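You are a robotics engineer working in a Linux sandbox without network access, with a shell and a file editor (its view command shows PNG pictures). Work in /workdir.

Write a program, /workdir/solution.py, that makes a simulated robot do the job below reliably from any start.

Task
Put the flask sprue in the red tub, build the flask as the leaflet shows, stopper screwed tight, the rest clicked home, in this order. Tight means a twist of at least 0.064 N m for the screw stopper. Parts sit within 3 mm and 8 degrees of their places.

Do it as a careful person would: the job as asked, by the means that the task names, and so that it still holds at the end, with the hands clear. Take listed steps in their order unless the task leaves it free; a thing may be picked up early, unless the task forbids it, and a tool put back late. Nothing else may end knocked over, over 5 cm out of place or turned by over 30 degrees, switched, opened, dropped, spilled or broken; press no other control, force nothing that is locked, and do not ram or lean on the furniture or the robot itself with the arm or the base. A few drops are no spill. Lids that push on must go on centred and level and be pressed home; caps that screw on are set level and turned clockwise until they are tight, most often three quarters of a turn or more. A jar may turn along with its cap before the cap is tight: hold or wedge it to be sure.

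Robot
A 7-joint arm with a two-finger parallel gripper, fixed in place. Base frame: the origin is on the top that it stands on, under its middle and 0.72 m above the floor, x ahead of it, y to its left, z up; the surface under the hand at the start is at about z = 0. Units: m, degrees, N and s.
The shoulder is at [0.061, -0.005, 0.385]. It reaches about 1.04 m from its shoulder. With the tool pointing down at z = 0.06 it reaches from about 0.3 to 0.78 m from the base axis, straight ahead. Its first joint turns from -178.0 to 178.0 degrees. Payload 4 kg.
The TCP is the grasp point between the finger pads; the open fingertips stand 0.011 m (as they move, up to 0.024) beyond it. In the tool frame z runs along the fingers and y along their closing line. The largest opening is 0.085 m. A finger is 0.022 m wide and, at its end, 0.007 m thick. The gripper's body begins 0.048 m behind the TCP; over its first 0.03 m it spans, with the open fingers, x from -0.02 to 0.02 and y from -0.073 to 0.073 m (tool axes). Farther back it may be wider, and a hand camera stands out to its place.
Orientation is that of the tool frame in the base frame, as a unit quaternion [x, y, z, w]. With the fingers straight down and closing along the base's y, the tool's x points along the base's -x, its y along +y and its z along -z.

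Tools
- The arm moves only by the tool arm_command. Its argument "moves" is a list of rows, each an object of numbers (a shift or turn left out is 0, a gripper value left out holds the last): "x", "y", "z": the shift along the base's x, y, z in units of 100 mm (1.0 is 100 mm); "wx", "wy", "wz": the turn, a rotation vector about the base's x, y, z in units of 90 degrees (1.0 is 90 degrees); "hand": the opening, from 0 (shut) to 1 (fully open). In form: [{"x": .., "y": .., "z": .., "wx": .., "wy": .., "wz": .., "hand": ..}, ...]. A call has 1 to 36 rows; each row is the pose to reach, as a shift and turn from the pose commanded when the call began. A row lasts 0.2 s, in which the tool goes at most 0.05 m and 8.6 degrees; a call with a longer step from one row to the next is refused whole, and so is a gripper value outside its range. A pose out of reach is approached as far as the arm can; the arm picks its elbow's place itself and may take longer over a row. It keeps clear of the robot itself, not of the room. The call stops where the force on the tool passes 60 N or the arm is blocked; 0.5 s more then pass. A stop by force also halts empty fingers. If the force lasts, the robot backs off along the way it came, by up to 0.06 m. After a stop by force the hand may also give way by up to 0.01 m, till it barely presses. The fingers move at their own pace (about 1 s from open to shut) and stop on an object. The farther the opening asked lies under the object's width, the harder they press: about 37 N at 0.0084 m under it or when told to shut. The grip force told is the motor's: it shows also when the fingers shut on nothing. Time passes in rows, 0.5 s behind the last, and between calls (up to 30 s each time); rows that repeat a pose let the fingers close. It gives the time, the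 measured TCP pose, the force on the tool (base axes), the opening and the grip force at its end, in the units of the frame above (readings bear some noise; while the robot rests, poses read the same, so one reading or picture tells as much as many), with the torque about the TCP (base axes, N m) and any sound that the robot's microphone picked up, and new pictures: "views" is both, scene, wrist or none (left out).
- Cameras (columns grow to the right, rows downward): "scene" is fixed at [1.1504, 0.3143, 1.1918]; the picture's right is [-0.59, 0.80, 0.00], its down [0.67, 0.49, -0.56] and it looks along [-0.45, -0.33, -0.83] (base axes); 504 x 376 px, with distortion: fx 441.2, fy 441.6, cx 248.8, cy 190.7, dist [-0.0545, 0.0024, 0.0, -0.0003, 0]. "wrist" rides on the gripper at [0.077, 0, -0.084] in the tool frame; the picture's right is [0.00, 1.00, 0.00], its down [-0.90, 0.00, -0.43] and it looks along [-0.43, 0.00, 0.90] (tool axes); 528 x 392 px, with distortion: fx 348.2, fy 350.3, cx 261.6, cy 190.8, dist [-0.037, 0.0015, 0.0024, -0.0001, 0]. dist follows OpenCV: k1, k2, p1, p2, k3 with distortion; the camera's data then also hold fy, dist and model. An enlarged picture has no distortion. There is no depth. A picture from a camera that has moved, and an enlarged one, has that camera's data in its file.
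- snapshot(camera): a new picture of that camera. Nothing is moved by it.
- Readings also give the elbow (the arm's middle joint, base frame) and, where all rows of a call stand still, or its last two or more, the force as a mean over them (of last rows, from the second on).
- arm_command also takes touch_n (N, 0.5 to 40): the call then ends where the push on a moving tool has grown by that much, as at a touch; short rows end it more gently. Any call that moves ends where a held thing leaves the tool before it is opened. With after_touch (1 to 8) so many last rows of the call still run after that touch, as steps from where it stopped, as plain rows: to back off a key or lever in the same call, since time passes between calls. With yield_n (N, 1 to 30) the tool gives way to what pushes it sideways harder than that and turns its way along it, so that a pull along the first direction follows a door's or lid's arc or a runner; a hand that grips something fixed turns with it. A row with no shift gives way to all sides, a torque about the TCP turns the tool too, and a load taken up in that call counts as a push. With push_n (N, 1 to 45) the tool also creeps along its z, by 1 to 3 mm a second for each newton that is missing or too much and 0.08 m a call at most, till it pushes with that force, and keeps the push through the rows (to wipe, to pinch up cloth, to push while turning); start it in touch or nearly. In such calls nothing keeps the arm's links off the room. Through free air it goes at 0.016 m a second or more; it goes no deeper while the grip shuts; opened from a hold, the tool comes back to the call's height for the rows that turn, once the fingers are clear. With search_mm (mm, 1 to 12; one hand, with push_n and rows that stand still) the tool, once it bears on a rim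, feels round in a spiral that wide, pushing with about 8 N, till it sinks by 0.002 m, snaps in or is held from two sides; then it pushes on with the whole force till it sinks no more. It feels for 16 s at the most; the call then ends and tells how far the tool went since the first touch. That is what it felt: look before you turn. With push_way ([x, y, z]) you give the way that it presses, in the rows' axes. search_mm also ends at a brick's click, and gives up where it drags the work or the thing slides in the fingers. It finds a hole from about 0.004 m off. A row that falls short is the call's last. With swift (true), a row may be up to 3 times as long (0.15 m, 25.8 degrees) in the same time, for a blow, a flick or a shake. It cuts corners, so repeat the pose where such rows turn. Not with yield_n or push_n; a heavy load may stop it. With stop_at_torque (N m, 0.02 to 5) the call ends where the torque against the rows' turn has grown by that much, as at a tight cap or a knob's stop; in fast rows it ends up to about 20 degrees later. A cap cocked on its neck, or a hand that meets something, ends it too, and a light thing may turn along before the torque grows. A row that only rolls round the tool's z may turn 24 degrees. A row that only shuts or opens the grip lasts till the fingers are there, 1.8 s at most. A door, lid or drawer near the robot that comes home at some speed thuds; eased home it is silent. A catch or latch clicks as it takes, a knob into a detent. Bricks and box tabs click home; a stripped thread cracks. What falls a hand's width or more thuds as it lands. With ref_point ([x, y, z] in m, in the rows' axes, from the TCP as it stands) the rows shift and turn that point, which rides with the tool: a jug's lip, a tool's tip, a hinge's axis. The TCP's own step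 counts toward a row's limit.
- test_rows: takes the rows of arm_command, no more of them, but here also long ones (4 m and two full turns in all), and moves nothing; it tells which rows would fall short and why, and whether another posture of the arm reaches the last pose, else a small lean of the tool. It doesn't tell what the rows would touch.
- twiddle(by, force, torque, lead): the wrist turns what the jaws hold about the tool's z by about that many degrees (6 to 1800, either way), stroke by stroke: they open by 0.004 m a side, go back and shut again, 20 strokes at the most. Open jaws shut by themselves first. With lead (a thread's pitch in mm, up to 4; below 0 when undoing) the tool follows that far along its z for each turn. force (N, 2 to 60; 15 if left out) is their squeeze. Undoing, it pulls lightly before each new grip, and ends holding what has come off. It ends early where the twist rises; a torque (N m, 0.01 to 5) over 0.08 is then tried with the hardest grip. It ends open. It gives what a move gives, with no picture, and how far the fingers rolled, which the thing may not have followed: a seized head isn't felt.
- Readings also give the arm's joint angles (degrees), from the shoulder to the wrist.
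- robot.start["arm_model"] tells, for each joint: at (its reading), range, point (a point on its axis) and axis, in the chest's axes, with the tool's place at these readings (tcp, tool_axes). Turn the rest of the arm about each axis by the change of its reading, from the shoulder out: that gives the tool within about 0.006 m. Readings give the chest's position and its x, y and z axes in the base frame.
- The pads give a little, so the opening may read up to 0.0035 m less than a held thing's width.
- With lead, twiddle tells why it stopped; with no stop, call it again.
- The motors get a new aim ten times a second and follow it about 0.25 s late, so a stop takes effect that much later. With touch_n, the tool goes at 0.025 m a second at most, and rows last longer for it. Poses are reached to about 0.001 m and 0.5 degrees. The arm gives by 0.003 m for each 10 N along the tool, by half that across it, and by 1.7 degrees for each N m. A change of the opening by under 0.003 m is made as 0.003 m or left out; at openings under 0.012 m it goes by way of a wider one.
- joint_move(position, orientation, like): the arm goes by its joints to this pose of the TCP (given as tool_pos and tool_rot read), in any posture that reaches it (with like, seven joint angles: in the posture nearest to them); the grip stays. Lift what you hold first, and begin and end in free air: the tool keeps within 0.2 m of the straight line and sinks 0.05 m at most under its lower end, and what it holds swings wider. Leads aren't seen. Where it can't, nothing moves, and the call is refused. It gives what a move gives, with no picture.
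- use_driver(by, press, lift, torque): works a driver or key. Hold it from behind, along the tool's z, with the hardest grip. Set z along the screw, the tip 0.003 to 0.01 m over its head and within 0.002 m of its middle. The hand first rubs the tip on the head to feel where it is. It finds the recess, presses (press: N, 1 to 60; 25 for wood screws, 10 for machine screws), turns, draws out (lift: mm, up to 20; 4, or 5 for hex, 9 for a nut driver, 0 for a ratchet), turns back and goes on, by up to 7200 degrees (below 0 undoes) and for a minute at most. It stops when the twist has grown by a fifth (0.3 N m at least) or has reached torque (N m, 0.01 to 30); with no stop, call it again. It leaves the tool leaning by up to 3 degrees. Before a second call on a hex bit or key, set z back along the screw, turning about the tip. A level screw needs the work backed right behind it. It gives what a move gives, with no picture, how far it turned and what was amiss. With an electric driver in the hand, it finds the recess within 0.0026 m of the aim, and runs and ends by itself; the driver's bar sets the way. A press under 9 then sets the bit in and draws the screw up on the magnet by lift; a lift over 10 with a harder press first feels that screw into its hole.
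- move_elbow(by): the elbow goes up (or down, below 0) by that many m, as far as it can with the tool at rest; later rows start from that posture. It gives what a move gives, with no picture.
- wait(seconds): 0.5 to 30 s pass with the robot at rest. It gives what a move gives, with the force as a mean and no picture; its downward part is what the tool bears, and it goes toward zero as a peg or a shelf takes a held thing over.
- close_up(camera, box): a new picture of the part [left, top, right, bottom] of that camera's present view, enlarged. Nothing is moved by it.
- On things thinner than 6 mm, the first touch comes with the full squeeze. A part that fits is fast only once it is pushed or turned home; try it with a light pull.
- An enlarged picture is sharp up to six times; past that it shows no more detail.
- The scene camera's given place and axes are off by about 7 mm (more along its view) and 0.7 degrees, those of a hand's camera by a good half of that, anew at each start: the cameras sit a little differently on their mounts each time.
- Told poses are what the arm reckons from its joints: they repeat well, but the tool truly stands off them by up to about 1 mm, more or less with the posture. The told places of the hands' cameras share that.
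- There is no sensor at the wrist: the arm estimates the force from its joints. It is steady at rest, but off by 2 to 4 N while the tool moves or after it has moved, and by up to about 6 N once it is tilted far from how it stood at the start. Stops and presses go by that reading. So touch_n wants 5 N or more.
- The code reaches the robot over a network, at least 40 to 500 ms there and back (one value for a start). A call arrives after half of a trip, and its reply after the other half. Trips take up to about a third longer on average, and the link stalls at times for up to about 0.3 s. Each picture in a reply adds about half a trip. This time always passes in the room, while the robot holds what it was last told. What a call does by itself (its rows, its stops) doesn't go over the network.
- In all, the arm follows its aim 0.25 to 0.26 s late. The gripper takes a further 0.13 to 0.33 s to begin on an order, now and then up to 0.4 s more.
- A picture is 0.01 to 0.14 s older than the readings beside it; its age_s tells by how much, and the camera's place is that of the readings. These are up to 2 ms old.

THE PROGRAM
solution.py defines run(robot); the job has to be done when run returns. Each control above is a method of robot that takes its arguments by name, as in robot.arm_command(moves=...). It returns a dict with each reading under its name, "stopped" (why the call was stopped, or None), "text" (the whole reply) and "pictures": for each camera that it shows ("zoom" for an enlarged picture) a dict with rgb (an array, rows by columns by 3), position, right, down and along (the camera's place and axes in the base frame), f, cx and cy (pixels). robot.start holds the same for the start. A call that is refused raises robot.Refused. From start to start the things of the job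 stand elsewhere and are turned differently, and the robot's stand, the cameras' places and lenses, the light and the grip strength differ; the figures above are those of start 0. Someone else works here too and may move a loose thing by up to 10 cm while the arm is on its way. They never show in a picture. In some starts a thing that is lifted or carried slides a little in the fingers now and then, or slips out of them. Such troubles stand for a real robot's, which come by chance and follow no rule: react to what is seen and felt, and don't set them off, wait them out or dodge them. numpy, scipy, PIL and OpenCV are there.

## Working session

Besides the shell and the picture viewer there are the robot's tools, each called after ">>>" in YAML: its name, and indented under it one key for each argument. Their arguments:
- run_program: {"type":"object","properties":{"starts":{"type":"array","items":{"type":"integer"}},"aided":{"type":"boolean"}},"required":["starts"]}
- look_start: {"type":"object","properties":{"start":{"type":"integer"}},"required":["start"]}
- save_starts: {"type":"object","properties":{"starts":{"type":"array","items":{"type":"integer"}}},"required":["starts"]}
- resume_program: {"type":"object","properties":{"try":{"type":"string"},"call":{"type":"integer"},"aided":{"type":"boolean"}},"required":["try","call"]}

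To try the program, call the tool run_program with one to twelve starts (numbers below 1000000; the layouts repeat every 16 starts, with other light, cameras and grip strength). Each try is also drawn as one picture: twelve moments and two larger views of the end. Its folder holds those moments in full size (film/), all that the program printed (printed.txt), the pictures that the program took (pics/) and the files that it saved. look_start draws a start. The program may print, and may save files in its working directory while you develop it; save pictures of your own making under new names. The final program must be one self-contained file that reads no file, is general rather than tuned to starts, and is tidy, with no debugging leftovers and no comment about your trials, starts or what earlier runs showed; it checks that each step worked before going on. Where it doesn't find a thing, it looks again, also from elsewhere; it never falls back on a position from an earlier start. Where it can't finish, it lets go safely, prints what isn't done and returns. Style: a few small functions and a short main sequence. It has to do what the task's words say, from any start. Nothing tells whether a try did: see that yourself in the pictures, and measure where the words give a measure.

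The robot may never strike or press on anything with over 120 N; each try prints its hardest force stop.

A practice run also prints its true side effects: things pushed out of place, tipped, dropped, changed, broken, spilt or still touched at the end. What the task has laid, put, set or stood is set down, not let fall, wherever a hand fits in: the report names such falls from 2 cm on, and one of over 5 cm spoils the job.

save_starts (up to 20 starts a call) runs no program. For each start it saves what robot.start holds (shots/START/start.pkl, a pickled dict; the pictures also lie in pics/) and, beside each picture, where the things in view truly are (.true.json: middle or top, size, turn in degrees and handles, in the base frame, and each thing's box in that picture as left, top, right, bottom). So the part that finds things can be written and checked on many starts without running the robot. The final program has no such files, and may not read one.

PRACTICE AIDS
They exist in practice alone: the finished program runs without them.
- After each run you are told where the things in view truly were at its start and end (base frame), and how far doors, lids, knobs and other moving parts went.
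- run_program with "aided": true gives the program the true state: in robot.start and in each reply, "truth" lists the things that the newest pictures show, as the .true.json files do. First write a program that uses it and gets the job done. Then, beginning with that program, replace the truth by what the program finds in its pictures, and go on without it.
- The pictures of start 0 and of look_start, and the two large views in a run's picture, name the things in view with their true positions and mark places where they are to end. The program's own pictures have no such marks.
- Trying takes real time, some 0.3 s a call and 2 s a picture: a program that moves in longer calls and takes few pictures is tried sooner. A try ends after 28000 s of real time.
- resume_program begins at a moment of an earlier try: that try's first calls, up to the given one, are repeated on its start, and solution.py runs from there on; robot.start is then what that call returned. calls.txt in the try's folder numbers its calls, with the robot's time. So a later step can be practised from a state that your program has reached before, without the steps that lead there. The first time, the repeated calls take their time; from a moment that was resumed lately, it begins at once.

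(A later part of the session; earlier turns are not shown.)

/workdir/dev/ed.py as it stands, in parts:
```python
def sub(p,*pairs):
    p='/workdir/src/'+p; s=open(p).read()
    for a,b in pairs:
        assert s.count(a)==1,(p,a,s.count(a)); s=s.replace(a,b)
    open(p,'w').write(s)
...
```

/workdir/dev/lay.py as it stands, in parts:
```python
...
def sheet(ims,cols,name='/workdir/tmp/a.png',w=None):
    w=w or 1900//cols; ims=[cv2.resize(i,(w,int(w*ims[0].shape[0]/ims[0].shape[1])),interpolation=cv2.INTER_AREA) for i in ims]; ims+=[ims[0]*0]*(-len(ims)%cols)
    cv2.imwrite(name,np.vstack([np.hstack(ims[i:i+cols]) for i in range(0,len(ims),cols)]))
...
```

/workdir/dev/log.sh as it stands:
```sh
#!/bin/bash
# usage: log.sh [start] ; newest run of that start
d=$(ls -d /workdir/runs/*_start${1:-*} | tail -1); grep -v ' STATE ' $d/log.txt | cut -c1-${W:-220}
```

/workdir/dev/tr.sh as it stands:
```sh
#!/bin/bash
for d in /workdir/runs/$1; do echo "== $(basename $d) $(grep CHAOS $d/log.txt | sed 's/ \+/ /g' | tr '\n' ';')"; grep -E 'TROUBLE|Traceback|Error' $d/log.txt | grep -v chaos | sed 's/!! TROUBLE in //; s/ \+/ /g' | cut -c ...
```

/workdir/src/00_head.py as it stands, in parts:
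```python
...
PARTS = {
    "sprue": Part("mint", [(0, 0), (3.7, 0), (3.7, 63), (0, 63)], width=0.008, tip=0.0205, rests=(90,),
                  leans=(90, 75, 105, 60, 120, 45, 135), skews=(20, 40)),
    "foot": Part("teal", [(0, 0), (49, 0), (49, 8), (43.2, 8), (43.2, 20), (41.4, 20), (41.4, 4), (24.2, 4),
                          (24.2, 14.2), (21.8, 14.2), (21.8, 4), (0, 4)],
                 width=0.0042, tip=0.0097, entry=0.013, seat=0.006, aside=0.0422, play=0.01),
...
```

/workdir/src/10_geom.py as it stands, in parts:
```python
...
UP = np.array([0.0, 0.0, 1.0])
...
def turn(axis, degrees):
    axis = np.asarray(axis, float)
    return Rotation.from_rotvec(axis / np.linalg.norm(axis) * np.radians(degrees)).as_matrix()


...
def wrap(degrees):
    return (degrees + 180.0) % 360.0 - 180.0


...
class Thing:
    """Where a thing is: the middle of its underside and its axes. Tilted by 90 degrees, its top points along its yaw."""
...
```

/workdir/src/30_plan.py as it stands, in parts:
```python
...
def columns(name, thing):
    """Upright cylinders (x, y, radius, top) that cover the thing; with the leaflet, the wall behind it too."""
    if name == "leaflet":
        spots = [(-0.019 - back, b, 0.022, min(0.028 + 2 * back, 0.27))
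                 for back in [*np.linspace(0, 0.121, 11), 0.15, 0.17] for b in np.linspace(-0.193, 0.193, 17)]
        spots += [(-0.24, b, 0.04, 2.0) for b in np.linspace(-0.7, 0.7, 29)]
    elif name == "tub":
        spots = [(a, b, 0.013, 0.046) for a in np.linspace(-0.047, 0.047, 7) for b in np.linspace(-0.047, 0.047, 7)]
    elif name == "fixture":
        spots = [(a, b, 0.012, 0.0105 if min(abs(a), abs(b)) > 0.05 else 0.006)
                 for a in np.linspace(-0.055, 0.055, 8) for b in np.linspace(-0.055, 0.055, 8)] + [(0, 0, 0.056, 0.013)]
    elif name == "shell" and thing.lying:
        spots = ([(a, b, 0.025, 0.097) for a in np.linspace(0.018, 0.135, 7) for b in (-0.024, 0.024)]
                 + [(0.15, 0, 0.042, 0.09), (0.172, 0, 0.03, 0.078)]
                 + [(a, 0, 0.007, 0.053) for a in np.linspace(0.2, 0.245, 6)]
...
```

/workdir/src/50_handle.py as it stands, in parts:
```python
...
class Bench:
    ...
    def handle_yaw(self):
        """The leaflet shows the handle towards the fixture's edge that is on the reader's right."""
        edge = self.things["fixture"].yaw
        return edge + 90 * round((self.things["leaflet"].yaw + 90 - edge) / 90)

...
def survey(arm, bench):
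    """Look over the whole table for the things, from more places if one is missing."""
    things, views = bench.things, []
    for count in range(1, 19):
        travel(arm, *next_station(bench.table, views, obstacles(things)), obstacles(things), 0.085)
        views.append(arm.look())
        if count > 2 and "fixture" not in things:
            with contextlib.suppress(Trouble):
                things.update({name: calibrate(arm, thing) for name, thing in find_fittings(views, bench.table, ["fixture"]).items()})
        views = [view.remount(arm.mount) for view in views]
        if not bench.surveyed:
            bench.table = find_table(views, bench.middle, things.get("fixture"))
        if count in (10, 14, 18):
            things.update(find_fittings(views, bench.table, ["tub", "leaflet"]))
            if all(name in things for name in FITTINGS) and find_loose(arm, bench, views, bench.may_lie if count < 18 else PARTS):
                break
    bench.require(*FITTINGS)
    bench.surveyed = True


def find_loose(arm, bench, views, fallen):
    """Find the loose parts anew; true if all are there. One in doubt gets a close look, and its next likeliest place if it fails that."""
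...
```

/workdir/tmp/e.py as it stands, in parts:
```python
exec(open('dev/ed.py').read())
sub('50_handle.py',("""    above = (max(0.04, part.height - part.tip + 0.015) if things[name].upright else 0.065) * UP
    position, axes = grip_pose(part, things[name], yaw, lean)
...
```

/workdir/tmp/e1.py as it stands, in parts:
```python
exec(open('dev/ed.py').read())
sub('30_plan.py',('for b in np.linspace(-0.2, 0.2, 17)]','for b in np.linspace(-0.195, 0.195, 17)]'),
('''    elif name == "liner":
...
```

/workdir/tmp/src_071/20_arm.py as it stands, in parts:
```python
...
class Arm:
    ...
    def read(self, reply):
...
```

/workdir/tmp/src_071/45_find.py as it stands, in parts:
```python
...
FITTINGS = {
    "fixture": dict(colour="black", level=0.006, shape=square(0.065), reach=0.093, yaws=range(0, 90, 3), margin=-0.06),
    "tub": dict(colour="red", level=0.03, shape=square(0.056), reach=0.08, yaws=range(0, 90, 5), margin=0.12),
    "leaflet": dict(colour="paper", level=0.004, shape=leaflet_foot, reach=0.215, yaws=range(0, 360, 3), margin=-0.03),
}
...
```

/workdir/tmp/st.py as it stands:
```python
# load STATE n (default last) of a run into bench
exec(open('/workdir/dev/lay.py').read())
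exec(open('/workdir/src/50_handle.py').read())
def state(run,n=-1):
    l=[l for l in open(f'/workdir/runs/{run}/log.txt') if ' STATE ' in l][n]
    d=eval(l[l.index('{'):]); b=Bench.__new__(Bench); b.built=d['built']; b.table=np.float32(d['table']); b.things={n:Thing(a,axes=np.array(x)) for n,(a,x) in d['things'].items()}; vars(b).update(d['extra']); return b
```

```bash
cd /workdir; for k in 3 6 11 13 19 22 27 29; do echo "== $k"; W=150 dev/log.sh $k | awk '/FORCED/{on=1} on&&/FORCED|FAILED|TROUBLE|REFUSED|DONE|pick_up|Error|force/{print} /FAILED|DONE/{if(!on)print; on=0}' | sed 's/ \+/ /g' ; done
```

```text
== 3
 99 192 FORCED inner cup 20 (631.1 393.9 25.0)y149t90.0 TRUE(617.0 402.0 25.0) y59.0 t90
 99 192 pick_up inner cup 349.3 0 0.05725
120 232 FORCED inner cup 40 (596.3 386.2 25.0)y146t90.0 TRUE(583.0 395.0 25.0) y56.0 t90
120 232 pick_up inner cup 365.7 0 0.05759
141 271 pick_up inner cup -61 45
166 327 DONE inner cup TRUE(570.0 397.0 0.0) y-85.0 t0
191 382 FORCED button 40 (461.3 379.6 16.0)y119t180.0 TRUE(461.0 380.0 8.0) y-93.0 t180
191 382 pick_up button 45 -20
201 404 !! TROUBLE in pick_up : the button is not held w17.1 sq0
201 404 FAILED forced ('button',) the button is not held
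== 6
111 190 FAILED spill ('button',) the button is not where it was
151 250 FAILED spill ('stopper',) the arm was stopped on its way: the force on the tool passed its limit at 60 N (the readings are from after the sto
220 376 FORCED strainer 20 (368.4 -411.0 14.2)y136t81.0 TRUE(355.0 -398.0 17.0) y-139.0 t81
220 376 pick_up strainer 296 30 0.04778
246 421 FORCED strainer 90 (375.6 -326.7 14.2)y167t81.0 TRUE(358.0 -322.0 17.0) y-108.0 t81
246 421 pick_up strainer 256.9 0 0.04224
266 453 pick_up strainer 119 -45
291 503 DONE strainer TRUE(360.0 -325.0 0.5) y82.0 t0
== 11
144 259 FAILED spill ('liner',) probe: no place
166 292 FAILED spill ('cushion',) probe: no place
205 356 FORCED button 20 (347.2 -705.4 11.0)y72t90.0 TRUE(348.0 -698.0 11.0) y-18.0 t90
205 356 pick_up button 271.9 15 0.02615
227 394 FORCED button 40 (406.9 -331.8 11.0)y102t90.0 TRUE(405.0 -324.0 11.0) y12.0 t90
227 394 pick_up button 321.6 30 0.02714
250 430 pick_up button 119 -90
275 487 DONE button TRUE(403.0 -325.0 11.0) y104.0 t90
== 13
131 255 FAILED spill ('spring',) there is no free way for the arm
185 359 FORCED strainer 90 (779.2 -10.3 14.2)y-167t81.0 TRUE(762.0 -14.0 17.0) y110.0 t81
185 359 pick_up strainer 102.6 -30 0.04224
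206 403 FORCED strainer 40 (723.8 14.0 14.2)y164t81.0 TRUE(706.0 19.0 17.0) y76.0 t82
206 403 pick_up strainer 384.2 0 0.05173
227 442 pick_up strainer 119 -45
251 499 DONE strainer TRUE(704.0 20.0 0.5) y-166.0 t0
280 573 FORCED stopper 90 (302.2 -343.1 25.0)y119t180.0 TRUE(309.0 -342.0 19.0) y-88.0 t62
280 573 pick_up stopper 210 -20
285 590 !! TROUBLE in locate : the stopper is not where it was w55.9 sq0
285 590 FAILED forced ('stopper',) the stopper is not where it was
291 599 FAILED stage ('stopper',) the stopper is not where it was
== 19
105 190 FAILED spill ('strainer',) the strainer is not where it was
133 244 FORCED spring 90 (409.1 308.5 6.6)y-19t90.0 TRUE(417.0 305.0 7.0) y-109.0 t90
133 244 !! TROUBLE in stage : the hand cannot get at the spring w85.2 sq0
133 244 FAILED forced ('spring',) the hand cannot get at the spring
156 285 DONE spring TRUE(405.0 347.0 6.0) y14.0 t90
168 306 FAILED spill ('liner',) probe: no place
== 22
114 215 FAILED spill ('liner',) the arm was stopped on its way: the arm was blocked (hand on something outside); the commanded pose is now the measur
154 295 FORCED button 90 (586.2 -38.1 16.0)y119t180.0 TRUE(586.0 -39.0 8.0) y24.0 t180
154 295 pick_up button 105 -20
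176 338 FORCED button 20 (629.7 -9.5 16.0)y119t180.0 TRUE(630.0 -10.0 8.0) y-79.0 t180
176 338 pick_up button 0 -20
196 374 pick_up button 0 45
222 428 DONE button TRUE(493.0 68.0 11.0) y-45.0 t90
237 463 FAILED spill ('liner',) the arm was stopped on its way: the arm was blocked (hand on something outside); the commanded pose is now the measur
== 27
100 215 FORCED button 20 (279.1 -382.6 16.0)y119t180.0 TRUE(279.0 -382.0 8.0) y39.0 t180
100 215 pick_up button 15 -20
121 255 FORCED button 40 (269.2 -370.4 16.0)y119t180.0 TRUE(270.0 -370.0 8.0) y10.0 t180
121 255 pick_up button 300 -20
142 296 pick_up button 180 45
167 356 DONE button TRUE(405.0 -323.0 11.0) y-91.0 t90
179 383 FAILED spill ('inner cup',) probe: no place
== 29
 96 179 FAILED spill ('cushion',) there is no free way for the arm
129 243 FORCED button 20 (185.4 -368.5 11.0)y146t90.0 TRUE(179.0 -364.0 11.0) y-123.0 t90
129 243 pick_up button 306.4 0 0.02615
149 277 FORCED button 90 (263.8 -324.8 11.0)y-175t90.0 TRUE(256.0 -325.0 11.0) y-83.0 t88
149 277 pick_up button -84.86 0 0.016
170 311 pick_up button -61 45
198 367 DONE button TRUE(285.0 -325.0 0.0) y130.0 t0
235 440 FAILED spill ('liner',) probe: no place
```

```bash
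cd /workdir && W=190 dev/log.sh 6 | grep -B7 -A2 "FAILED spill ('stopper" ; echo; W=190 dev/log.sh 22 | grep -B5 "FAILED spill ('liner"; echo;  W=190 dev/log.sh 3 | grep -B7 "FAILED forced"; sed -n 145,151p runs/072_start6/calls.txt
```

```text
136  222    put_down (360.0 -55.0 0.0)y0 -> None | (360.1 -55.4 0.0)y0  TRUE(360.0 -55.0 0.5) y43.0 t0
136  222 pick_up stopper 345 0
140  230       fit#5 stopper moved (-0.5 0.0 0.0) sharp 0.33
140  230    locate stopper (360.1 -55.4 0.0)y0 -> (359.6 -55.4 0.0)y0 |   TRUE(360.0 -55.0 0.5) y43.0 t0
144  234       fit#6 stopper moved (0.6 0.1 0.0) sharp 0.33
144  234    locate stopper (359.6 -55.4 0.0)y0 -> (360.3 -55.3 0.0)y0 |   TRUE(360.0 -55.0 0.5) y43.0 t0
151  250       joi  (210.9 -396.1 497.9) F [2.3, 0.8, -1.7] w42.0 the wrist leant on something, up to 46 N hardest press of base, trunk or arm so far: 38 N stops so far: 1, the hardest at 60
151  250 FAILED spill ('stopper',) the arm was stopped on its way: the force on the tool passed its limit at 60 N (the readings are from after the stop); the commanded pose is now the measur
151  250 recover
152  251       arm  (211.4 -395.3 538.6) F [1.5, 0.3, -1.5] w42.0 hardest press of base, trunk or arm so far: 38 N stops so far: 1, the hardest at 60 N

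105  193    locate liner (660.4 4.9 0.0)y61 -> (660.6 5.2 0.0)y61 |   TRUE(661.0 4.0 0.5) y158.0 t0
112  209    ~SLIDE liner joint_move by(tool) (-14.4 0.5 -2.5) by(base) (-11.5 -5.0 -7.4) tilt 0 37 z436 w37.9 sq26
113  212    ~SLIDE liner joint_move by(tool) (-4.4 -0.9 -1.1) by(base) (-2.4 -1.5 -3.7) tilt 37 54 z459 w37.9 sq25
114  215    ~SLIDE liner joint_move by(tool) (-9.6 0.4 -1.2) by(base) (-2.6 -3.9 -8.4) tilt 54 53 z419 w37.9 sq24
114  215       joi  (145.2 -387.3 471.8) F [-2.8, 1.2, -0.6] w37.9 the wrist leant on something, up to 48 N hardest press of base, trunk or arm so far: 41 N stops so far: 1 stopped: the arm 
114  215 FAILED spill ('liner',) the arm was stopped on its way: the arm was blocked (hand on something outside); the commanded pose is now the measured one
--
235  454       arm  (144.0 -355.1 431.1) F [-2.2, -2.8, -2.7] w37.9 hardest press of base, trunk or arm so far: 41 N stops so far: 1
236  459    ~SLIDE liner joint_move by(tool) (-6.3 0.7 -0.2) by(base) (-5.2 2.9 -2.4) tilt 0 35 z352 w37.9 sq25
236  459       joi  (173.7 -394.1 430.5) F [-2.4, 0.8, -1.0] w37.9 hardest press of base, trunk or arm so far: 41 N stops so far: 1
237  463    ~SLIDE liner joint_move by(tool) (-24.9 0.4 -5.4) by(base) (-15.0 -0.4 -20.6) tilt 35 45 z368 w37.9 sq25
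237  463       joi  (210.9 -392.1 430.1) F [-2.3, 3.2, -3.2] w37.9 the wrist leant on something, up to 46 N hardest press of base, trunk or arm so far: 41 N stops so far: 2 stopped: the arm 
237  463 FAILED spill ('liner',) the arm was stopped on its way: the arm was blocked (hand on something outside); the commanded pose is now the measured one

191  382    look_for button -> None | (461.3 379.6 16.0)y119t180.0  TRUE(461.0 380.0 8.0) y-93.0 t180
191  382 FORCED button 40 (461.3 379.6 16.0)y119t180.0 TRUE(461.0 380.0 8.0) y-93.0 t180
191  382 stage button
191  382 pick_up button 45 -20
195  393       fit#8 button moved (0.7 0.7 0.0) sharp 0.44
195  393    locate button (461.3 379.6 16.0)y119t180.0 -> (462.0 380.4 16.0)y119t180.0 |   TRUE(461.0 380.0 8.0) y-93.0 t180
201  404 !! TROUBLE in pick_up : the button is not held w17.1 sq0
201  404 FAILED forced ('button',) the button is not held
145 234.5 s arm_command
146 236.6 s arm_command
147 237.9 s arm_command
148 241.6 s arm_command
149 244.8 s joint_move
150 247.7 s joint_move
151 250.1 s joint_move
```

```bash
cd /workdir && ls runs/072_start6/film runs/072_start22/film | tr '\n' ' '; python - <<'E'
exec(open('/workdir/dev/lay.py').read())
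f=sorted(glob.glob('/workdir/runs/072_start22/film/*.png'))
g=sorted(glob.glob('/workdir/runs/072_start6/film/*.png'))
sheet([cv2.imread(x) for x in (f[5],f[10],f[11],g[5],g[6],g[11])],3,w=600)
E
```

```text
runs/072_start22/film: 00_0s.png 01_24s.png 02_52s.png 03_72s.png 04_95s.png 05_119s.png 06_175s.png 07_221s.png 08_273s.png 09_322s.png 10_401s.png 11_490s.png  runs/072_start6/film: 00_0s.png 01_24s.png 02_48s.png 03_75s.png 04_101s.png 05_147s.png 06_173s.png 07_219s.png 08_275s.png 09_347s.png 10_431s.png 11_505s.png 
```

View /workdir/tmp/a.png

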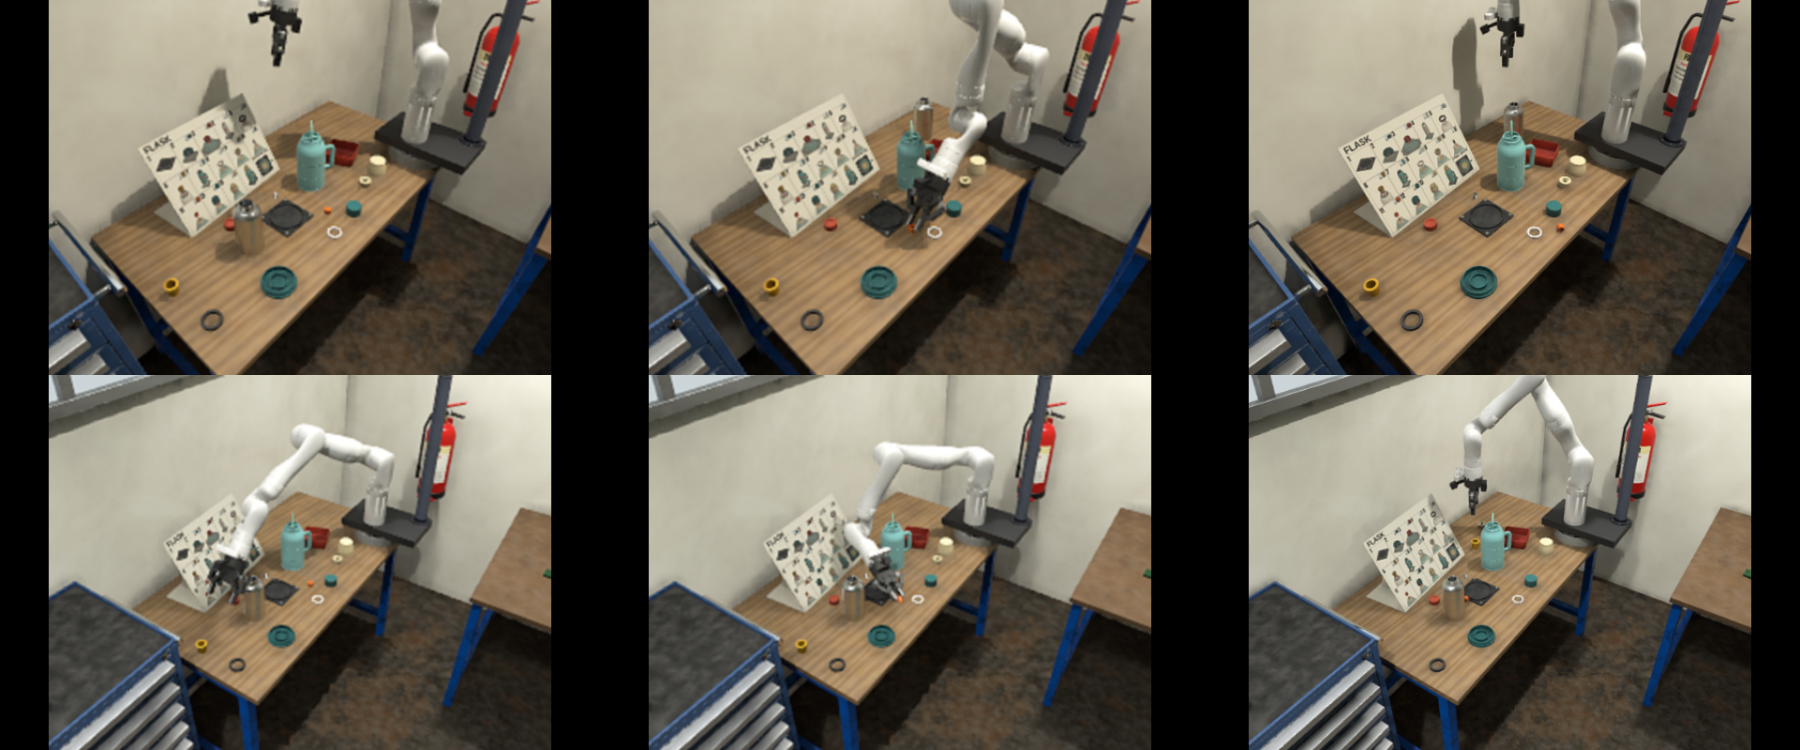

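```bash
cd /workdir && python - <<'E'
exec(open('/workdir/tmp/st.py').read())
for run in ['068_start%d'%k for k in range(112,124)]+['071_start%d'%k for k in range(124,136)]:
    b=state(run,1); L,F=b.things['leaflet'],b.things['fixture']; yaw=b.handle_yaw()-90
    loc=(np.c_[b.table.reshape(-1,2),np.zeros(len(b.table))]-L.at)@turn(UP,yaw); base=(-L.at)@turn(UP,yaw)
    print(run,int(run[9:])%16,'dyaw %.1f'%wrap(L.yaw-yaw),'table back %.3f front %.3f'%(loc[:,0].min(),loc[:,0].max()),'along %.2f %.2f'%(loc[:,1].min(),loc[:,1].max()),'base',base[:2].round(2))
E
```

```text
068_start112 0 dyaw -2.7 table back -0.214 front 0.429 along -0.42 0.78 base [0.32 0.64]
068_start113 1 dyaw -3.0 table back -0.230 front 0.413 along -0.51 0.68 base [0.3  0.54]
068_start114 2 dyaw 0.0 table back -0.244 front 0.392 along -0.43 0.77 base [-0.11  0.53]
068_start115 3 dyaw 3.1 table back -0.245 front 0.399 along -0.51 0.68 base [-0.11  0.45]
068_start116 4 dyaw 0.2 table back -0.228 front 0.420 along -0.52 0.67 base [0.31 0.53]
068_start117 5 dyaw 3.1 table back -0.220 front 0.411 along -0.50 0.69 base [ 0.06 -0.39]
068_start118 6 dyaw 6.2 table back -0.219 front 0.419 along -0.41 0.78 base [0.31 0.64]
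068_start119 7 dyaw -0.0 table back -0.228 front 0.414 along -0.42 0.78 base [0.31 0.64]
068_start120 8 dyaw -6.0 table back -0.230 front 0.412 along -0.58 0.62 base [0.3  0.48]
068_start121 9 dyaw -0.1 table back -0.218 front 0.428 along -0.49 0.71 base [0.32 0.57]
068_start122 10 dyaw -0.1 table back -0.252 front 0.390 along -0.38 0.82 base [0.28 0.67]
068_start123 11 dyaw 3.0 table back -0.232 front 0.422 along -0.58 0.62 base [0.31 0.48]
071_start124 12 dyaw 2.5 table back -0.243 front 0.406 along -0.43 0.76 base [0.1  0.63]
071_start125 13 dyaw 0.0 table back -0.262 front 0.381 along -0.47 0.73 base [0.27 0.59]
071_start126 14 dyaw -0.2 table back -0.230 front 0.416 along -0.46 0.73 base [-0.09  0.6 ]
071_start127 15 dyaw -3.3 table back -0.228 front 0.420 along -0.40 0.79 base [0.31 0.65]
071_start128 0 dyaw -3.0 table back -0.212 front 0.425 along -0.41 0.77 base [0.32 0.64]
071_start129 1 dyaw -2.8 table back -0.209 front 0.410 along -0.52 0.41 base [0.3  0.54]
071_start130 2 dyaw 0.0 table back -0.224 front 0.395 along -0.42 0.77 base [-0.11  0.53]
071_start131 3 dyaw 2.8 table back -0.244 front 0.401 along -0.50 0.68 base [-0.11  0.45]
071_start132 4 dyaw -0.2 table back -0.230 front 0.416 along -0.52 0.67 base [0.31 0.53]
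071_start133 5 dyaw 2.8 table back -0.227 front 0.410 along -0.50 0.69 base [ 0.05 -0.39]
071_start134 6 dyaw 6.3 table back -0.232 front 0.416 along -0.42 0.78 base [0.3  0.64]
071_start135 7 dyaw -0.2 table back -0.228 front 0.416 along -0.42 0.78 base [0.31 0.64]
```

```bash
cd /workdir && python - <<'E'
exec(open('dev/ed.py').read())
sub('30_plan.py',
('''that cover the thing; with the leaflet, the wall behind it too."""''','''that cover the thing. The wall is placed by the leaflet in front of it."""'''),
('''        spots += [(-0.24, b, 0.04, 2.0) for b in np.linspace(-0.7, 0.7, 29)]
''','''    elif name == "wall":
        spots = [(-0.24, b, 0.04, 2.0) for b in np.linspace(-0.9, 0.9, 61)]
'''))
sub('50_handle.py',
('''            if all(name in things for name in FITTINGS) and find_loose(arm, bench, views, bench.may_lie if count < 18 else PARTS):
                break
''','''            if all(name in things for name in FITTINGS):
                things["wall"] = Thing(things["leaflet"].at, bench.handle_yaw() - 90)
                if find_loose(arm, bench, views, bench.may_lie if count < 18 else PARTS):
                    break
'''))
E
cp -r src tmp/src_073; ./build.sh dev/trace.py
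```

```text
(no output)
```

>>> run_program:
  starts: [136,137,138,139,140,141,142,143,144,145,146,147]
  aided: true

```text
start 136: the program ran to its end; ended at 1502 s after 782 calls; force stops 0; side effects: none; picture: runs/073_start136/film.png
truly, at the start (base frame, m): flask sprue middle [0.372, -0.015, 0.048], turned 173.0 degrees; red tub top [0.21, -0.207, 0.004], turned 170.0 degrees; flask foot middle [0.675, 0.005, 0.01], turned -110.0 degrees; liner cushion middle [0.919, 0.032, 0.01], turned 76.0 degrees; steel liner middle [0.824, -0.24, 0.085], turned 97.0 degrees; rubber collar middle [0.716, -0.149, 0.005], turned 172.0 degrees; tea strainer middle [0.871, -0.069, 0.019], turned -48.0 degrees; stopper spring middle [0.524, -0.246, 0.01], turned 150.0 degrees; inner cup middle [0.465, 0.045, 0.015], turned -166.0 degrees; small flask shell middle [0.342, -0.131, 0.04], turned 173.0 degrees; neck gasket middle [0.325, 0.021, 0.004], turned 134.0 degrees; screw stopper middle [0.492, -0.143, 0.013], turned 103.0 degrees; pouring button middle [0.576, 0.012, 0.008], turned -115.0 degrees; flask cup middle [0.213, 0.018, 0.026], turned -19.0 degrees
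truly, at the end (base frame, m): flask sprue middle [0.209, -0.205, 0.036], turned -31.0 degrees; red tub top [0.21, -0.207, 0.004], turned 170.0 degrees; flask foot middle [0.6, -0.141, 0.016], turned -125.0 degrees; small flask shell middle [0.583, -0.141, 0.112], turned 180.0 degrees; flask cup middle [0.6, -0.141, 0.22], turned -21.0 degrees; leaflet middle [0.469, -0.402, 0.133], turned 175.0 degrees

start 137: the program ran to its end; ended at 1525 s after 826 calls; force stops 0; side effects: none; picture: runs/073_start137/film.png
truly, at the start (base frame, m): flask sprue middle [0.267, -0.417, 0.048], turned 77.0 degrees; flask foot middle [0.559, -0.534, 0.01], turned 159.0 degrees; liner cushion middle [0.631, -0.686, 0.01], turned -135.0 degrees; steel liner middle [0.371, -0.676, 0.085], turned -137.0 degrees; rubber collar middle [0.454, -0.738, 0.005], turned -61.0 degrees; tea strainer middle [0.411, -0.439, 0.019], turned 94.0 degrees; stopper spring middle [0.353, -0.401, 0.01], turned 93.0 degrees; inner cup middle [0.418, -0.576, 0.015], turned 86.0 degrees; small flask shell middle [0.155, -0.374, 0.04], turned 77.0 degrees; neck gasket middle [0.263, -0.396, 0.004], turned -37.0 degrees; screw stopper middle [0.242, -0.613, 0.013], turned 10.0 degrees; pouring button middle [0.349, -0.271, 0.008], turned 108.0 degrees; flask cup middle [0.236, -0.232, 0.026], turned -67.0 degrees
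truly, at the end (base frame, m): flask sprue middle [0.014, -0.281, 0.036], turned -94.0 degrees; flask foot middle [0.325, -0.524, 0.016], turned 126.0 degrees; small flask shell middle [0.313, -0.511, 0.112], turned 134.0 degrees; flask cup middle [0.325, -0.524, 0.219], turned -69.0 degrees; leaflet middle [0.109, -0.694, 0.133], turned 136.0 degrees

start 138: the program ran to its end; ended at 1539 s after 799 calls; force stops 0; side effects: none; picture: runs/073_start138/film.png
truly, at the start (base frame, m): red tub top [0.193, -0.206, 0.004], turned 178.0 degrees; flask foot middle [0.727, -0.02, 0.01], turned -180.0 degrees; liner cushion middle [0.915, 0.039, 0.01], turned 62.0 degrees; steel liner middle [0.88, -0.06, 0.085], turned 128.0 degrees; rubber collar middle [0.858, -0.185, 0.005], turned -46.0 degrees; tea strainer middle [0.739, -0.234, 0.019], turned 109.0 degrees; stopper spring middle [0.551, 0.065, 0.01], turned 125.0 degrees; inner cup middle [0.35, -0.026, 0.015], turned -180.0 degrees; small flask shell middle [0.414, -0.183, 0.04], turned 4.0 degrees; neck gasket middle [0.509, -0.224, 0.004], turned 7.0 degrees; screw stopper middle [0.538, -0.021, 0.013], turned 114.0 degrees; pouring button middle [0.32, 0.063, 0.008], turned 114.0 degrees; flask cup middle [0.227, -0.024, 0.026], turned -44.0 degrees
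truly, at the end (base frame, m): flask sprue middle [0.191, -0.205, 0.036], turned -62.0 degrees; red tub top [0.193, -0.206, 0.004], turned 178.0 degrees; flask foot middle [0.601, -0.14, 0.016], turned -178.0 degrees; small flask shell middle [0.583, -0.14, 0.112], turned 179.0 degrees; flask cup middle [0.6, -0.14, 0.22], turned -29.0 degrees; leaflet middle [0.673, -0.38, 0.133], turned 179.0 degrees

start 139: the program ran to its end; ended at 1541 s after 808 calls; force stops 0; side effects: none; picture: runs/073_start139/film.png
truly, at the start (base frame, m): flask sprue middle [0.159, -0.425, 0.216], turned 114.0 degrees; red tub top [0.054, -0.229, 0.004], turned 149.0 degrees; flask foot middle [0.546, -0.505, 0.01], turned -62.0 degrees; liner cushion middle [0.277, -0.454, 0.01], turned -21.0 degrees; steel liner middle [0.679, -0.594, 0.085], turned -150.0 degrees; rubber collar middle [0.446, -0.637, 0.005], turned -5.0 degrees; tea strainer middle [0.553, -0.703, 0.019], turned -128.0 degrees; stopper spring middle [0.412, -0.398, 0.01], turned -150.0 degrees; inner cup middle [0.414, -0.482, 0.015], turned -59.0 degrees; small flask shell middle [0.151, -0.409, 0.098], turned 114.0 degrees; neck gasket middle [0.347, -0.375, 0.004], turned 51.0 degrees; screw stopper middle [0.234, -0.596, 0.013], turned -97.0 degrees; pouring button middle [0.37, -0.316, 0.008], turned -95.0 degrees; flask cup middle [0.274, -0.259, 0.026], turned -85.0 degrees; leaflet middle [0.056, -0.629, 0.133], turned 137.0 degrees; red tub middle [0.054, -0.229, 0.023], turned 149.0 degrees
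truly, at the end (base frame, m): flask sprue middle [0.054, -0.226, 0.036], turned 85.0 degrees; red tub top [0.054, -0.229, 0.004], turned 149.0 degrees; flask foot middle [0.326, -0.523, 0.016], turned -91.0 degrees; small flask shell middle [0.313, -0.511, 0.112], turned 135.0 degrees; flask cup middle [0.326, -0.523, 0.22], turned -100.0 degrees; leaflet middle [0.056, -0.629, 0.133], turned 137.0 degrees

start 140: the program ran to its end; ended at 1797 s after 976 calls; force stops 0; side effects: none; picture: runs/073_start140/film.png
truly, at the start (base frame, m): flask sprue middle [0.322, 0.45, 0.048], turned 151.0 degrees; red tub top [0.126, 0.234, 0.004], turned 139.0 degrees; flask foot middle [0.281, 0.606, 0.01], turned -128.0 degrees; liner cushion middle [0.494, 0.514, 0.01], turned -51.0 degrees; steel liner middle [0.455, 0.632, 0.085], turned 34.0 degrees; rubber collar middle [0.495, 0.77, 0.005], turned -33.0 degrees; tea strainer middle [0.538, 0.565, 0.019], turned -99.0 degrees; stopper spring middle [0.315, 0.522, 0.01], turned -107.0 degrees; inner cup middle [0.176, 0.437, 0.015], turned -130.0 degrees; small flask shell middle [0.251, 0.354, 0.04], turned 151.0 degrees; neck gasket middle [0.407, 0.364, 0.004], turned -76.0 degrees; screw stopper middle [0.241, 0.491, 0.013], turned -64.0 degrees; pouring button middle [0.1, 0.476, 0.008], turned 39.0 degrees; flask cup middle [0.037, 0.343, 0.026], turned -155.0 degrees; leaflet middle [0.582, 0.311, 0.133], turned -130.0 degrees; red tub middle [0.126, 0.234, 0.023], turned 139.0 degrees
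truly, at the end (base frame, m): flask sprue middle [0.123, 0.262, 0.036], turned 74.0 degrees; red tub top [0.125, 0.235, 0.004], turned 139.0 degrees; flask foot middle [0.382, 0.468, 0.016], turned -161.0 degrees; small flask shell middle [0.369, 0.455, 0.112], turned -136.0 degrees; flask cup middle [0.382, 0.468, 0.22], turned 159.0 degrees; leaflet middle [0.582, 0.311, 0.133], turned -130.0 degrees

start 141: the program ran to its end; ended at 1344 s after 751 calls; force stops 0; side effects: none; picture: runs/073_start141/film.png
truly, at the start (base frame, m): flask sprue middle [0.402, -0.177, 0.216], turned 165.0 degrees; red tub top [0.231, -0.195, 0.004], turned 180.0 degrees; flask foot middle [0.594, 0.056, 0.01], turned 74.0 degrees; liner cushion middle [0.466, -0.024, 0.01], turned 95.0 degrees; steel liner middle [0.905, -0.34, 0.085], turned 174.0 degrees; rubber collar middle [0.771, -0.139, 0.005], turned -66.0 degrees; tea strainer middle [0.943, -0.014, 0.019], turned 125.0 degrees; stopper spring middle [0.172, -0.03, 0.01], turned 23.0 degrees; inner cup middle [0.303, 0.047, 0.015], turned -159.0 degrees; small flask shell middle [0.385, -0.173, 0.098], turned 165.0 degrees; neck gasket middle [0.524, -0.219, 0.004], turned 52.0 degrees; screw stopper middle [0.691, -0.058, 0.013], turned -33.0 degrees; pouring button middle [0.545, -0.057, 0.008], turned -121.0 degrees; flask cup middle [0.362, -0.041, 0.026], turned -175.0 degrees
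truly, at the end (base frame, m): flask sprue middle [0.23, -0.196, 0.036], turned 135.0 degrees; red tub top [0.231, -0.195, 0.004], turned 180.0 degrees; flask foot middle [0.601, -0.14, 0.016], turned 58.0 degrees; small flask shell middle [0.583, -0.14, 0.112], turned 179.0 degrees; flask cup middle [0.601, -0.14, 0.22], turned -175.0 degrees; leaflet middle [0.588, -0.375, 0.133], turned -178.0 degrees

start 142: the program ran to its end; ended at 1551 s after 798 calls; force stops 0; side effects: none; picture: runs/073_start142/film.png
truly, at the start (base frame, m): flask sprue middle [0.391, 0.331, 0.048], turned -175.0 degrees; red tub top [0.225, 0.253, 0.004], turned 176.0 degrees; flask foot middle [0.735, 0.391, 0.01], turned -123.0 degrees; liner cushion middle [0.557, 0.354, 0.01], turned 143.0 degrees; steel liner middle [0.892, 0.376, 0.085], turned 126.0 degrees; rubber collar middle [0.683, 0.159, 0.005], turned 163.0 degrees; tea strainer middle [0.704, 0.269, 0.019], turned -112.0 degrees; stopper spring middle [0.711, 0.485, 0.01], turned -89.0 degrees; inner cup middle [0.321, 0.394, 0.015], turned -62.0 degrees; small flask shell middle [0.386, 0.211, 0.04], turned -175.0 degrees; neck gasket middle [0.422, 0.37, 0.004], turned 159.0 degrees; screw stopper middle [0.608, 0.447, 0.013], turned 52.0 degrees; pouring button middle [0.368, 0.458, 0.008], turned 91.0 degrees; flask cup middle [0.193, 0.423, 0.026], turned 81.0 degrees; red tub middle [0.225, 0.253, 0.023], turned 176.0 degrees
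truly, at the end (base frame, m): flask sprue middle [0.224, 0.254, 0.036], turned 60.0 degrees; red tub top [0.225, 0.253, 0.004], turned 176.0 degrees; flask foot middle [0.601, 0.26, 0.016], turned -68.0 degrees; small flask shell middle [0.583, 0.262, 0.112], turned 176.0 degrees; flask cup middle [0.601, 0.26, 0.219], turned 36.0 degrees; leaflet middle [0.595, -0.005, 0.133], turned -179.0 degrees

start 143: the program ran to its end; ended at 1365 s after 740 calls; force stops 0; side effects: none; picture: runs/073_start143/film.png
truly, at the start (base frame, m): flask sprue middle [0.307, -0.114, 0.048], turned -119.0 degrees; red tub top [0.206, -0.231, 0.004], turned -176.0 degrees; flask foot middle [0.769, -0.037, 0.01], turned -8.0 degrees; liner cushion middle [0.455, -0.011, 0.01], turned 106.0 degrees; steel liner middle [0.739, -0.179, 0.085], turned -113.0 degrees; rubber collar middle [0.896, -0.012, 0.005], turned 172.0 degrees; tea strainer middle [0.894, 0.06, 0.019], turned 157.0 degrees; stopper spring middle [0.611, 0.052, 0.01], turned -97.0 degrees; inner cup middle [0.438, 0.072, 0.015], turned 29.0 degrees; small flask shell middle [0.404, -0.185, 0.04], turned -119.0 degrees; neck gasket middle [0.575, -0.25, 0.004], turned -72.0 degrees; screw stopper middle [0.609, -0.013, 0.013], turned -62.0 degrees; pouring button middle [0.348, 0.019, 0.008], turned -138.0 degrees; flask cup middle [0.233, -0.037, 0.026], turned 177.0 degrees; leaflet middle [0.65, -0.409, 0.133], turned 177.0 degrees; red tub middle [0.206, -0.231, 0.023], turned -176.0 degrees
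truly, at the end (base frame, m): flask sprue middle [0.205, -0.23, 0.036], turned 119.0 degrees; red tub top [0.206, -0.231, 0.004], turned -176.0 degrees; flask foot middle [0.601, -0.141, 0.016], turned 64.0 degrees; small flask shell middle [0.583, -0.14, 0.112], turned 177.0 degrees; flask cup middle [0.601, -0.141, 0.22], turned -170.0 degrees; leaflet middle [0.65, -0.409, 0.133], turned 177.0 degrees

start 144: the program ran to its end; ended at 1250 s after 705 calls; force stops 0; side effects: none; picture: runs/073_start144/film.png
truly, at the start (base frame, m): flask sprue middle [0.507, -0.244, 0.048], turned 65.0 degrees; red tub top [0.209, -0.212, 0.004], turned -75.0 degrees; flask foot middle [0.717, 0.038, 0.01], turned -177.0 degrees; liner cushion middle [0.833, -0.027, 0.01], turned -122.0 degrees; steel liner middle [0.784, -0.129, 0.085], turned -139.0 degrees; rubber collar middle [0.932, -0.174, 0.005], turned -71.0 degrees; tea strainer middle [0.947, -0.012, 0.019], turned 34.0 degrees; stopper spring middle [0.376, 0.076, 0.01], turned 92.0 degrees; inner cup middle [0.527, -0.236, 0.015], turned 42.0 degrees; small flask shell middle [0.406, -0.18, 0.04], turned 65.0 degrees; neck gasket middle [0.431, 0.073, 0.004], turned -121.0 degrees; screw stopper middle [0.622, -0.043, 0.013], turned -175.0 degrees; pouring button middle [0.506, -0.023, 0.008], turned 57.0 degrees; flask cup middle [0.389, -0.042, 0.026], turned -74.0 degrees
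truly, at the end (base frame, m): flask sprue middle [0.203, -0.236, 0.007], turned -21.0 degrees; red tub top [0.206, -0.212, 0.004], turned -74.0 degrees; flask foot middle [0.6, -0.14, 0.016], turned 168.0 degrees; steel liner middle [0.6, -0.141, 0.107], turned -140.0 degrees; rubber collar middle [0.6, -0.14, 0.183], turned 32.0 degrees; tea strainer middle [0.6, -0.141, 0.18], turned 0.0 degrees; stopper spring middle [0.376, 0.076, 0.01], turned 92.0 degrees; inner cup middle [0.527, -0.236, 0.015], turned 42.0 degrees; small flask shell middle [0.246, -0.502, 0.062], turned -84.0 degrees; neck gasket middle [0.431, 0.073, 0.004], turned -121.0 degrees; screw stopper middle [0.622, -0.043, 0.013], turned -175.0 degrees; pouring button middle [0.506, -0.023, 0.008], turned 57.0 degrees; flask cup middle [0.389, -0.042, 0.026], turned -74.0 degrees
Not finished: the hand cannot get at the shell. Not built in: shell, gasket, stopper, spring, button, inner cup, cup.

start 145: the program ran to its end; ended at 1651 s after 808 calls; force stops 0; side effects: none; picture: runs/073_start145/film.png
truly, at the start (base frame, m): flask sprue middle [0.347, -0.108, 0.048], turned -145.0 degrees; flask foot middle [0.903, -0.003, 0.01], turned -88.0 degrees; liner cushion middle [0.761, -0.003, 0.01], turned -1.0 degrees; steel liner middle [0.74, -0.213, 0.085], turned -107.0 degrees; rubber collar middle [0.893, -0.219, 0.005], turned -14.0 degrees; tea strainer middle [0.564, 0.059, 0.019], turned -19.0 degrees; stopper spring middle [0.62, -0.008, 0.01], turned -136.0 degrees; inner cup middle [0.62, -0.245, 0.015], turned 115.0 degrees; small flask shell middle [0.403, -0.213, 0.04], turned -145.0 degrees; neck gasket middle [0.551, -0.034, 0.004], turned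 -22.0 degrees; screw stopper middle [0.496, 0.063, 0.013], turned 20.0 degrees; pouring button middle [0.42, -0.006, 0.008], turned -74.0 degrees; flask cup middle [0.342, 0.0, 0.026], turned -84.0 degrees
truly, at the end (base frame, m): flask sprue middle [0.227, -0.269, 0.036], turned -77.0 degrees; red tub top [0.229, -0.268, 0.004], turned -154.0 degrees; flask foot middle [0.6, -0.141, 0.016], turned -72.0 degrees; small flask shell middle [0.583, -0.141, 0.112], turned -179.0 degrees; flask cup middle [0.6, -0.141, 0.22], turned -99.0 degrees; leaflet middle [0.537, -0.4, 0.133], turned 177.0 degrees

start 146: the program ran to its end; ended at 1449 s after 724 calls; force stops 0; side effects: none; picture: runs/073_start146/film.png
truly, at the start (base frame, m): flask sprue middle [0.402, 0.233, 0.048], turned 86.0 degrees; flask foot middle [0.696, 0.41, 0.01], turned -130.0 degrees; liner cushion middle [0.855, 0.263, 0.01], turned 67.0 degrees; steel liner middle [0.685, 0.201, 0.085], turned 163.0 degrees; rubber collar middle [0.85, 0.395, 0.005], turned -7.0 degrees; tea strainer middle [0.545, 0.429, 0.019], turned 93.0 degrees; stopper spring middle [0.414, 0.192, 0.01], turned 80.0 degrees; inner cup middle [0.466, 0.382, 0.015], turned -161.0 degrees; small flask shell middle [0.285, 0.256, 0.04], turned 86.0 degrees; neck gasket middle [0.208, 0.433, 0.004], turned -173.0 degrees; screw stopper middle [0.231, 0.36, 0.013], turned -25.0 degrees; pouring button middle [0.479, 0.474, 0.008], turned 164.0 degrees; flask cup middle [0.37, 0.36, 0.026], turned -97.0 degrees; red tub middle [0.086, 0.329, 0.023], turned -155.0 degrees; leaflet middle [0.53, 0.015, 0.133], turned 180.0 degrees
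truly, at the end (base frame, m): flask sprue middle [0.087, 0.327, 0.036], turned 89.0 degrees; flask foot middle [0.5, 0.26, 0.016], turned -76.0 degrees; small flask shell middle [0.483, 0.26, 0.112], turned 180.0 degrees; flask cup middle [0.5, 0.259, 0.22], turned -108.0 degrees; leaflet middle [0.53, 0.015, 0.133], turned 180.0 degrees

start 147: the program ran to its end; ended at 1471 s after 738 calls; force stops 0; side effects: none; picture: runs/073_start147/film.png
truly, at the start (base frame, m): flask sprue middle [0.315, 0.23, 0.216], turned 165.0 degrees; red tub top [0.122, 0.333, 0.004], turned -172.0 degrees; flask foot middle [0.889, 0.233, 0.01], turned -28.0 degrees; liner cushion middle [0.612, 0.166, 0.01], turned -38.0 degrees; steel liner middle [0.665, 0.277, 0.085], turned 26.0 degrees; rubber collar middle [0.761, 0.139, 0.005], turned 116.0 degrees; tea strainer middle [0.752, 0.385, 0.019], turned -53.0 degrees; stopper spring middle [0.208, 0.386, 0.01], turned 33.0 degrees; inner cup middle [0.425, 0.472, 0.015], turned 139.0 degrees; small flask shell middle [0.298, 0.234, 0.098], turned 165.0 degrees; neck gasket middle [0.2, 0.507, 0.004], turned 56.0 degrees; screw stopper middle [0.091, 0.483, 0.013], turned 146.0 degrees; pouring button middle [0.41, 0.163, 0.008], turned -16.0 degrees; flask cup middle [0.269, 0.387, 0.026], turned 94.0 degrees; red tub middle [0.122, 0.333, 0.023], turned -172.0 degrees
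truly, at the end (base frame, m): flask sprue middle [0.121, 0.331, 0.036], turned -103.0 degrees; red tub top [0.122, 0.333, 0.004], turned -172.0 degrees; flask foot middle [0.5, 0.261, 0.016], turned -33.0 degrees; small flask shell middle [0.483, 0.261, 0.112], turned 179.0 degrees; flask cup middle [0.5, 0.261, 0.219], turned 59.0 degrees; leaflet middle [0.453, 0.011, 0.133], turned -178.0 degrees
```

```bash
cd /workdir; dev/tr.sh '073_*'; echo; W=170 dev/log.sh 144 | grep -v 'fit#' | sed -n '/add_part shell/,$p' | head -24;  W=170 dev/log.sh 144 | grep -v 'fit#' | sed -n '/pry_sprue/,/add_part foot/p' | head -30; grep -h "calibrated" runs/073_*/log.txt | awk '{printf $1" "}'
```

```text
== 073_start136 
== 073_start137 
169 302 locate : the foot is not where it was w14.0 sq0
== 073_start138 
== 073_start139 
 84 161 look_for : the liner is not where it was w85.1 sq0
== 073_start140 
152 278 locate : the foot is not where it was w13.5 sq0
340 593 pick_up : the collar is not held w7.5 sq22
== 073_start141 
== 073_start142 
198 362 locate : the cushion is not where it was w55.1 sq0
== 073_start143 
== 073_start144 
296 524 locate : the collar is not where it was w20.7 sq0
500 890 set_on : the arm was stopped on its way: stopped in row 6: the held thing left the tool; the commanded
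549 959 stage : the hand cannot get at the shell w85.1 sq0
== 073_start145 
== 073_start146 
== 073_start147 

478  845 add_part shell
487  864    find_handle [, ] (414.5 -197.2 0.0)y-62 -> [-61.2, 0.6637] |   TRUE(415.1 -197.4 0.5) y-63.0 t0
487  864    measure_shell 0.195 -> None | (414.5 -197.2 0.0)y-61  TRUE(415.1 -197.4 0.5) y-63.0 t0
487  864 pick_up shell 120 0
492  879    locate shell (414.5 -197.2 0.0)y-61 -> (414.3 -197.3 0.0)y-61 |   TRUE(415.1 -197.4 0.5) y-63.0 t0
496  883    locate shell (414.3 -197.3 0.0)y-61 -> (414.3 -197.1 0.0)y-61 |   TRUE(415.1 -197.4 0.5) y-63.0 t0
500  890    ~SLIDE shell arm_command by(tool) (-20.9 -76.9 199.1) by(base) (-76.1 22.7 -199.2) tilt 0 26 z125 w37.3 sq0
500  890       arm  (414.9 -197.5 436.0) F [0.4, 1.7, -3.2] w37.3 stopped in row 6: the held thing left the tool; the commanded pose is now the measured one
500  890 !! TROUBLE in set_on : the arm was stopped on its way: stopped in row 6: the held thing left the tool; the commanded pose is now the measured one w37.3 sq0
500  890 recover
502  893 survey
549  959    found#17 10 views; shell(340.5 -480.5 48.0)y-174t90.0s1.19
549  959 add_part shell
549  959 stage shell
549  959 !! TROUBLE in stage : the hand cannot get at the shell w85.1 sq0
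549  959 recover
551  982 survey
601 1047    found#18 10 views; shell(340.5 -480.4 48.0)y-173t90.0s1.20
601 1047 add_part shell
601 1047 stage shell
601 1047 !! TROUBLE in stage : the hand cannot get at the shell w85.1 sq0
601 1047 recover
603 1069 survey
653 1136    found#19 10 views; shell(340.5 -480.5 48.0)y-173t90.0s1.20
117  227 pry_sprue 118.7 -1
122  238    locate shell (413.9 -196.9 0.0)y-61 -> (414.8 -197.1 0.0)y-61 |   TRUE(415.3 -197.3 0.5) y-64.0 t0
124  241    locate shell (413.9 -196.9 0.0)y-61 -> (414.9 -196.6 0.0)y-61 |   TRUE(415.3 -197.3 0.5) y-64.0 t0
127  247       arm  (412.4 -194.2 212.4) F [1.3, 0.5, 1.7] w14.0 touch
133  253       arm  (411.6 -192.4 211.8) F [0.6, 1.4, 2.4] w8.5 heard: pop
134  255 put_in_tub
143  271       arm  (205.4 -205.6 31.0) F [1.5, -0.5, 1.4] w8.5 touch
149  280    sprue_in_tub -> True |   TRUE(208.0 -210.0 4.5) y-63.0 t0
149  280 add_part foot
44 52 43 80 44 44 48 42 43 48 44 49 
```

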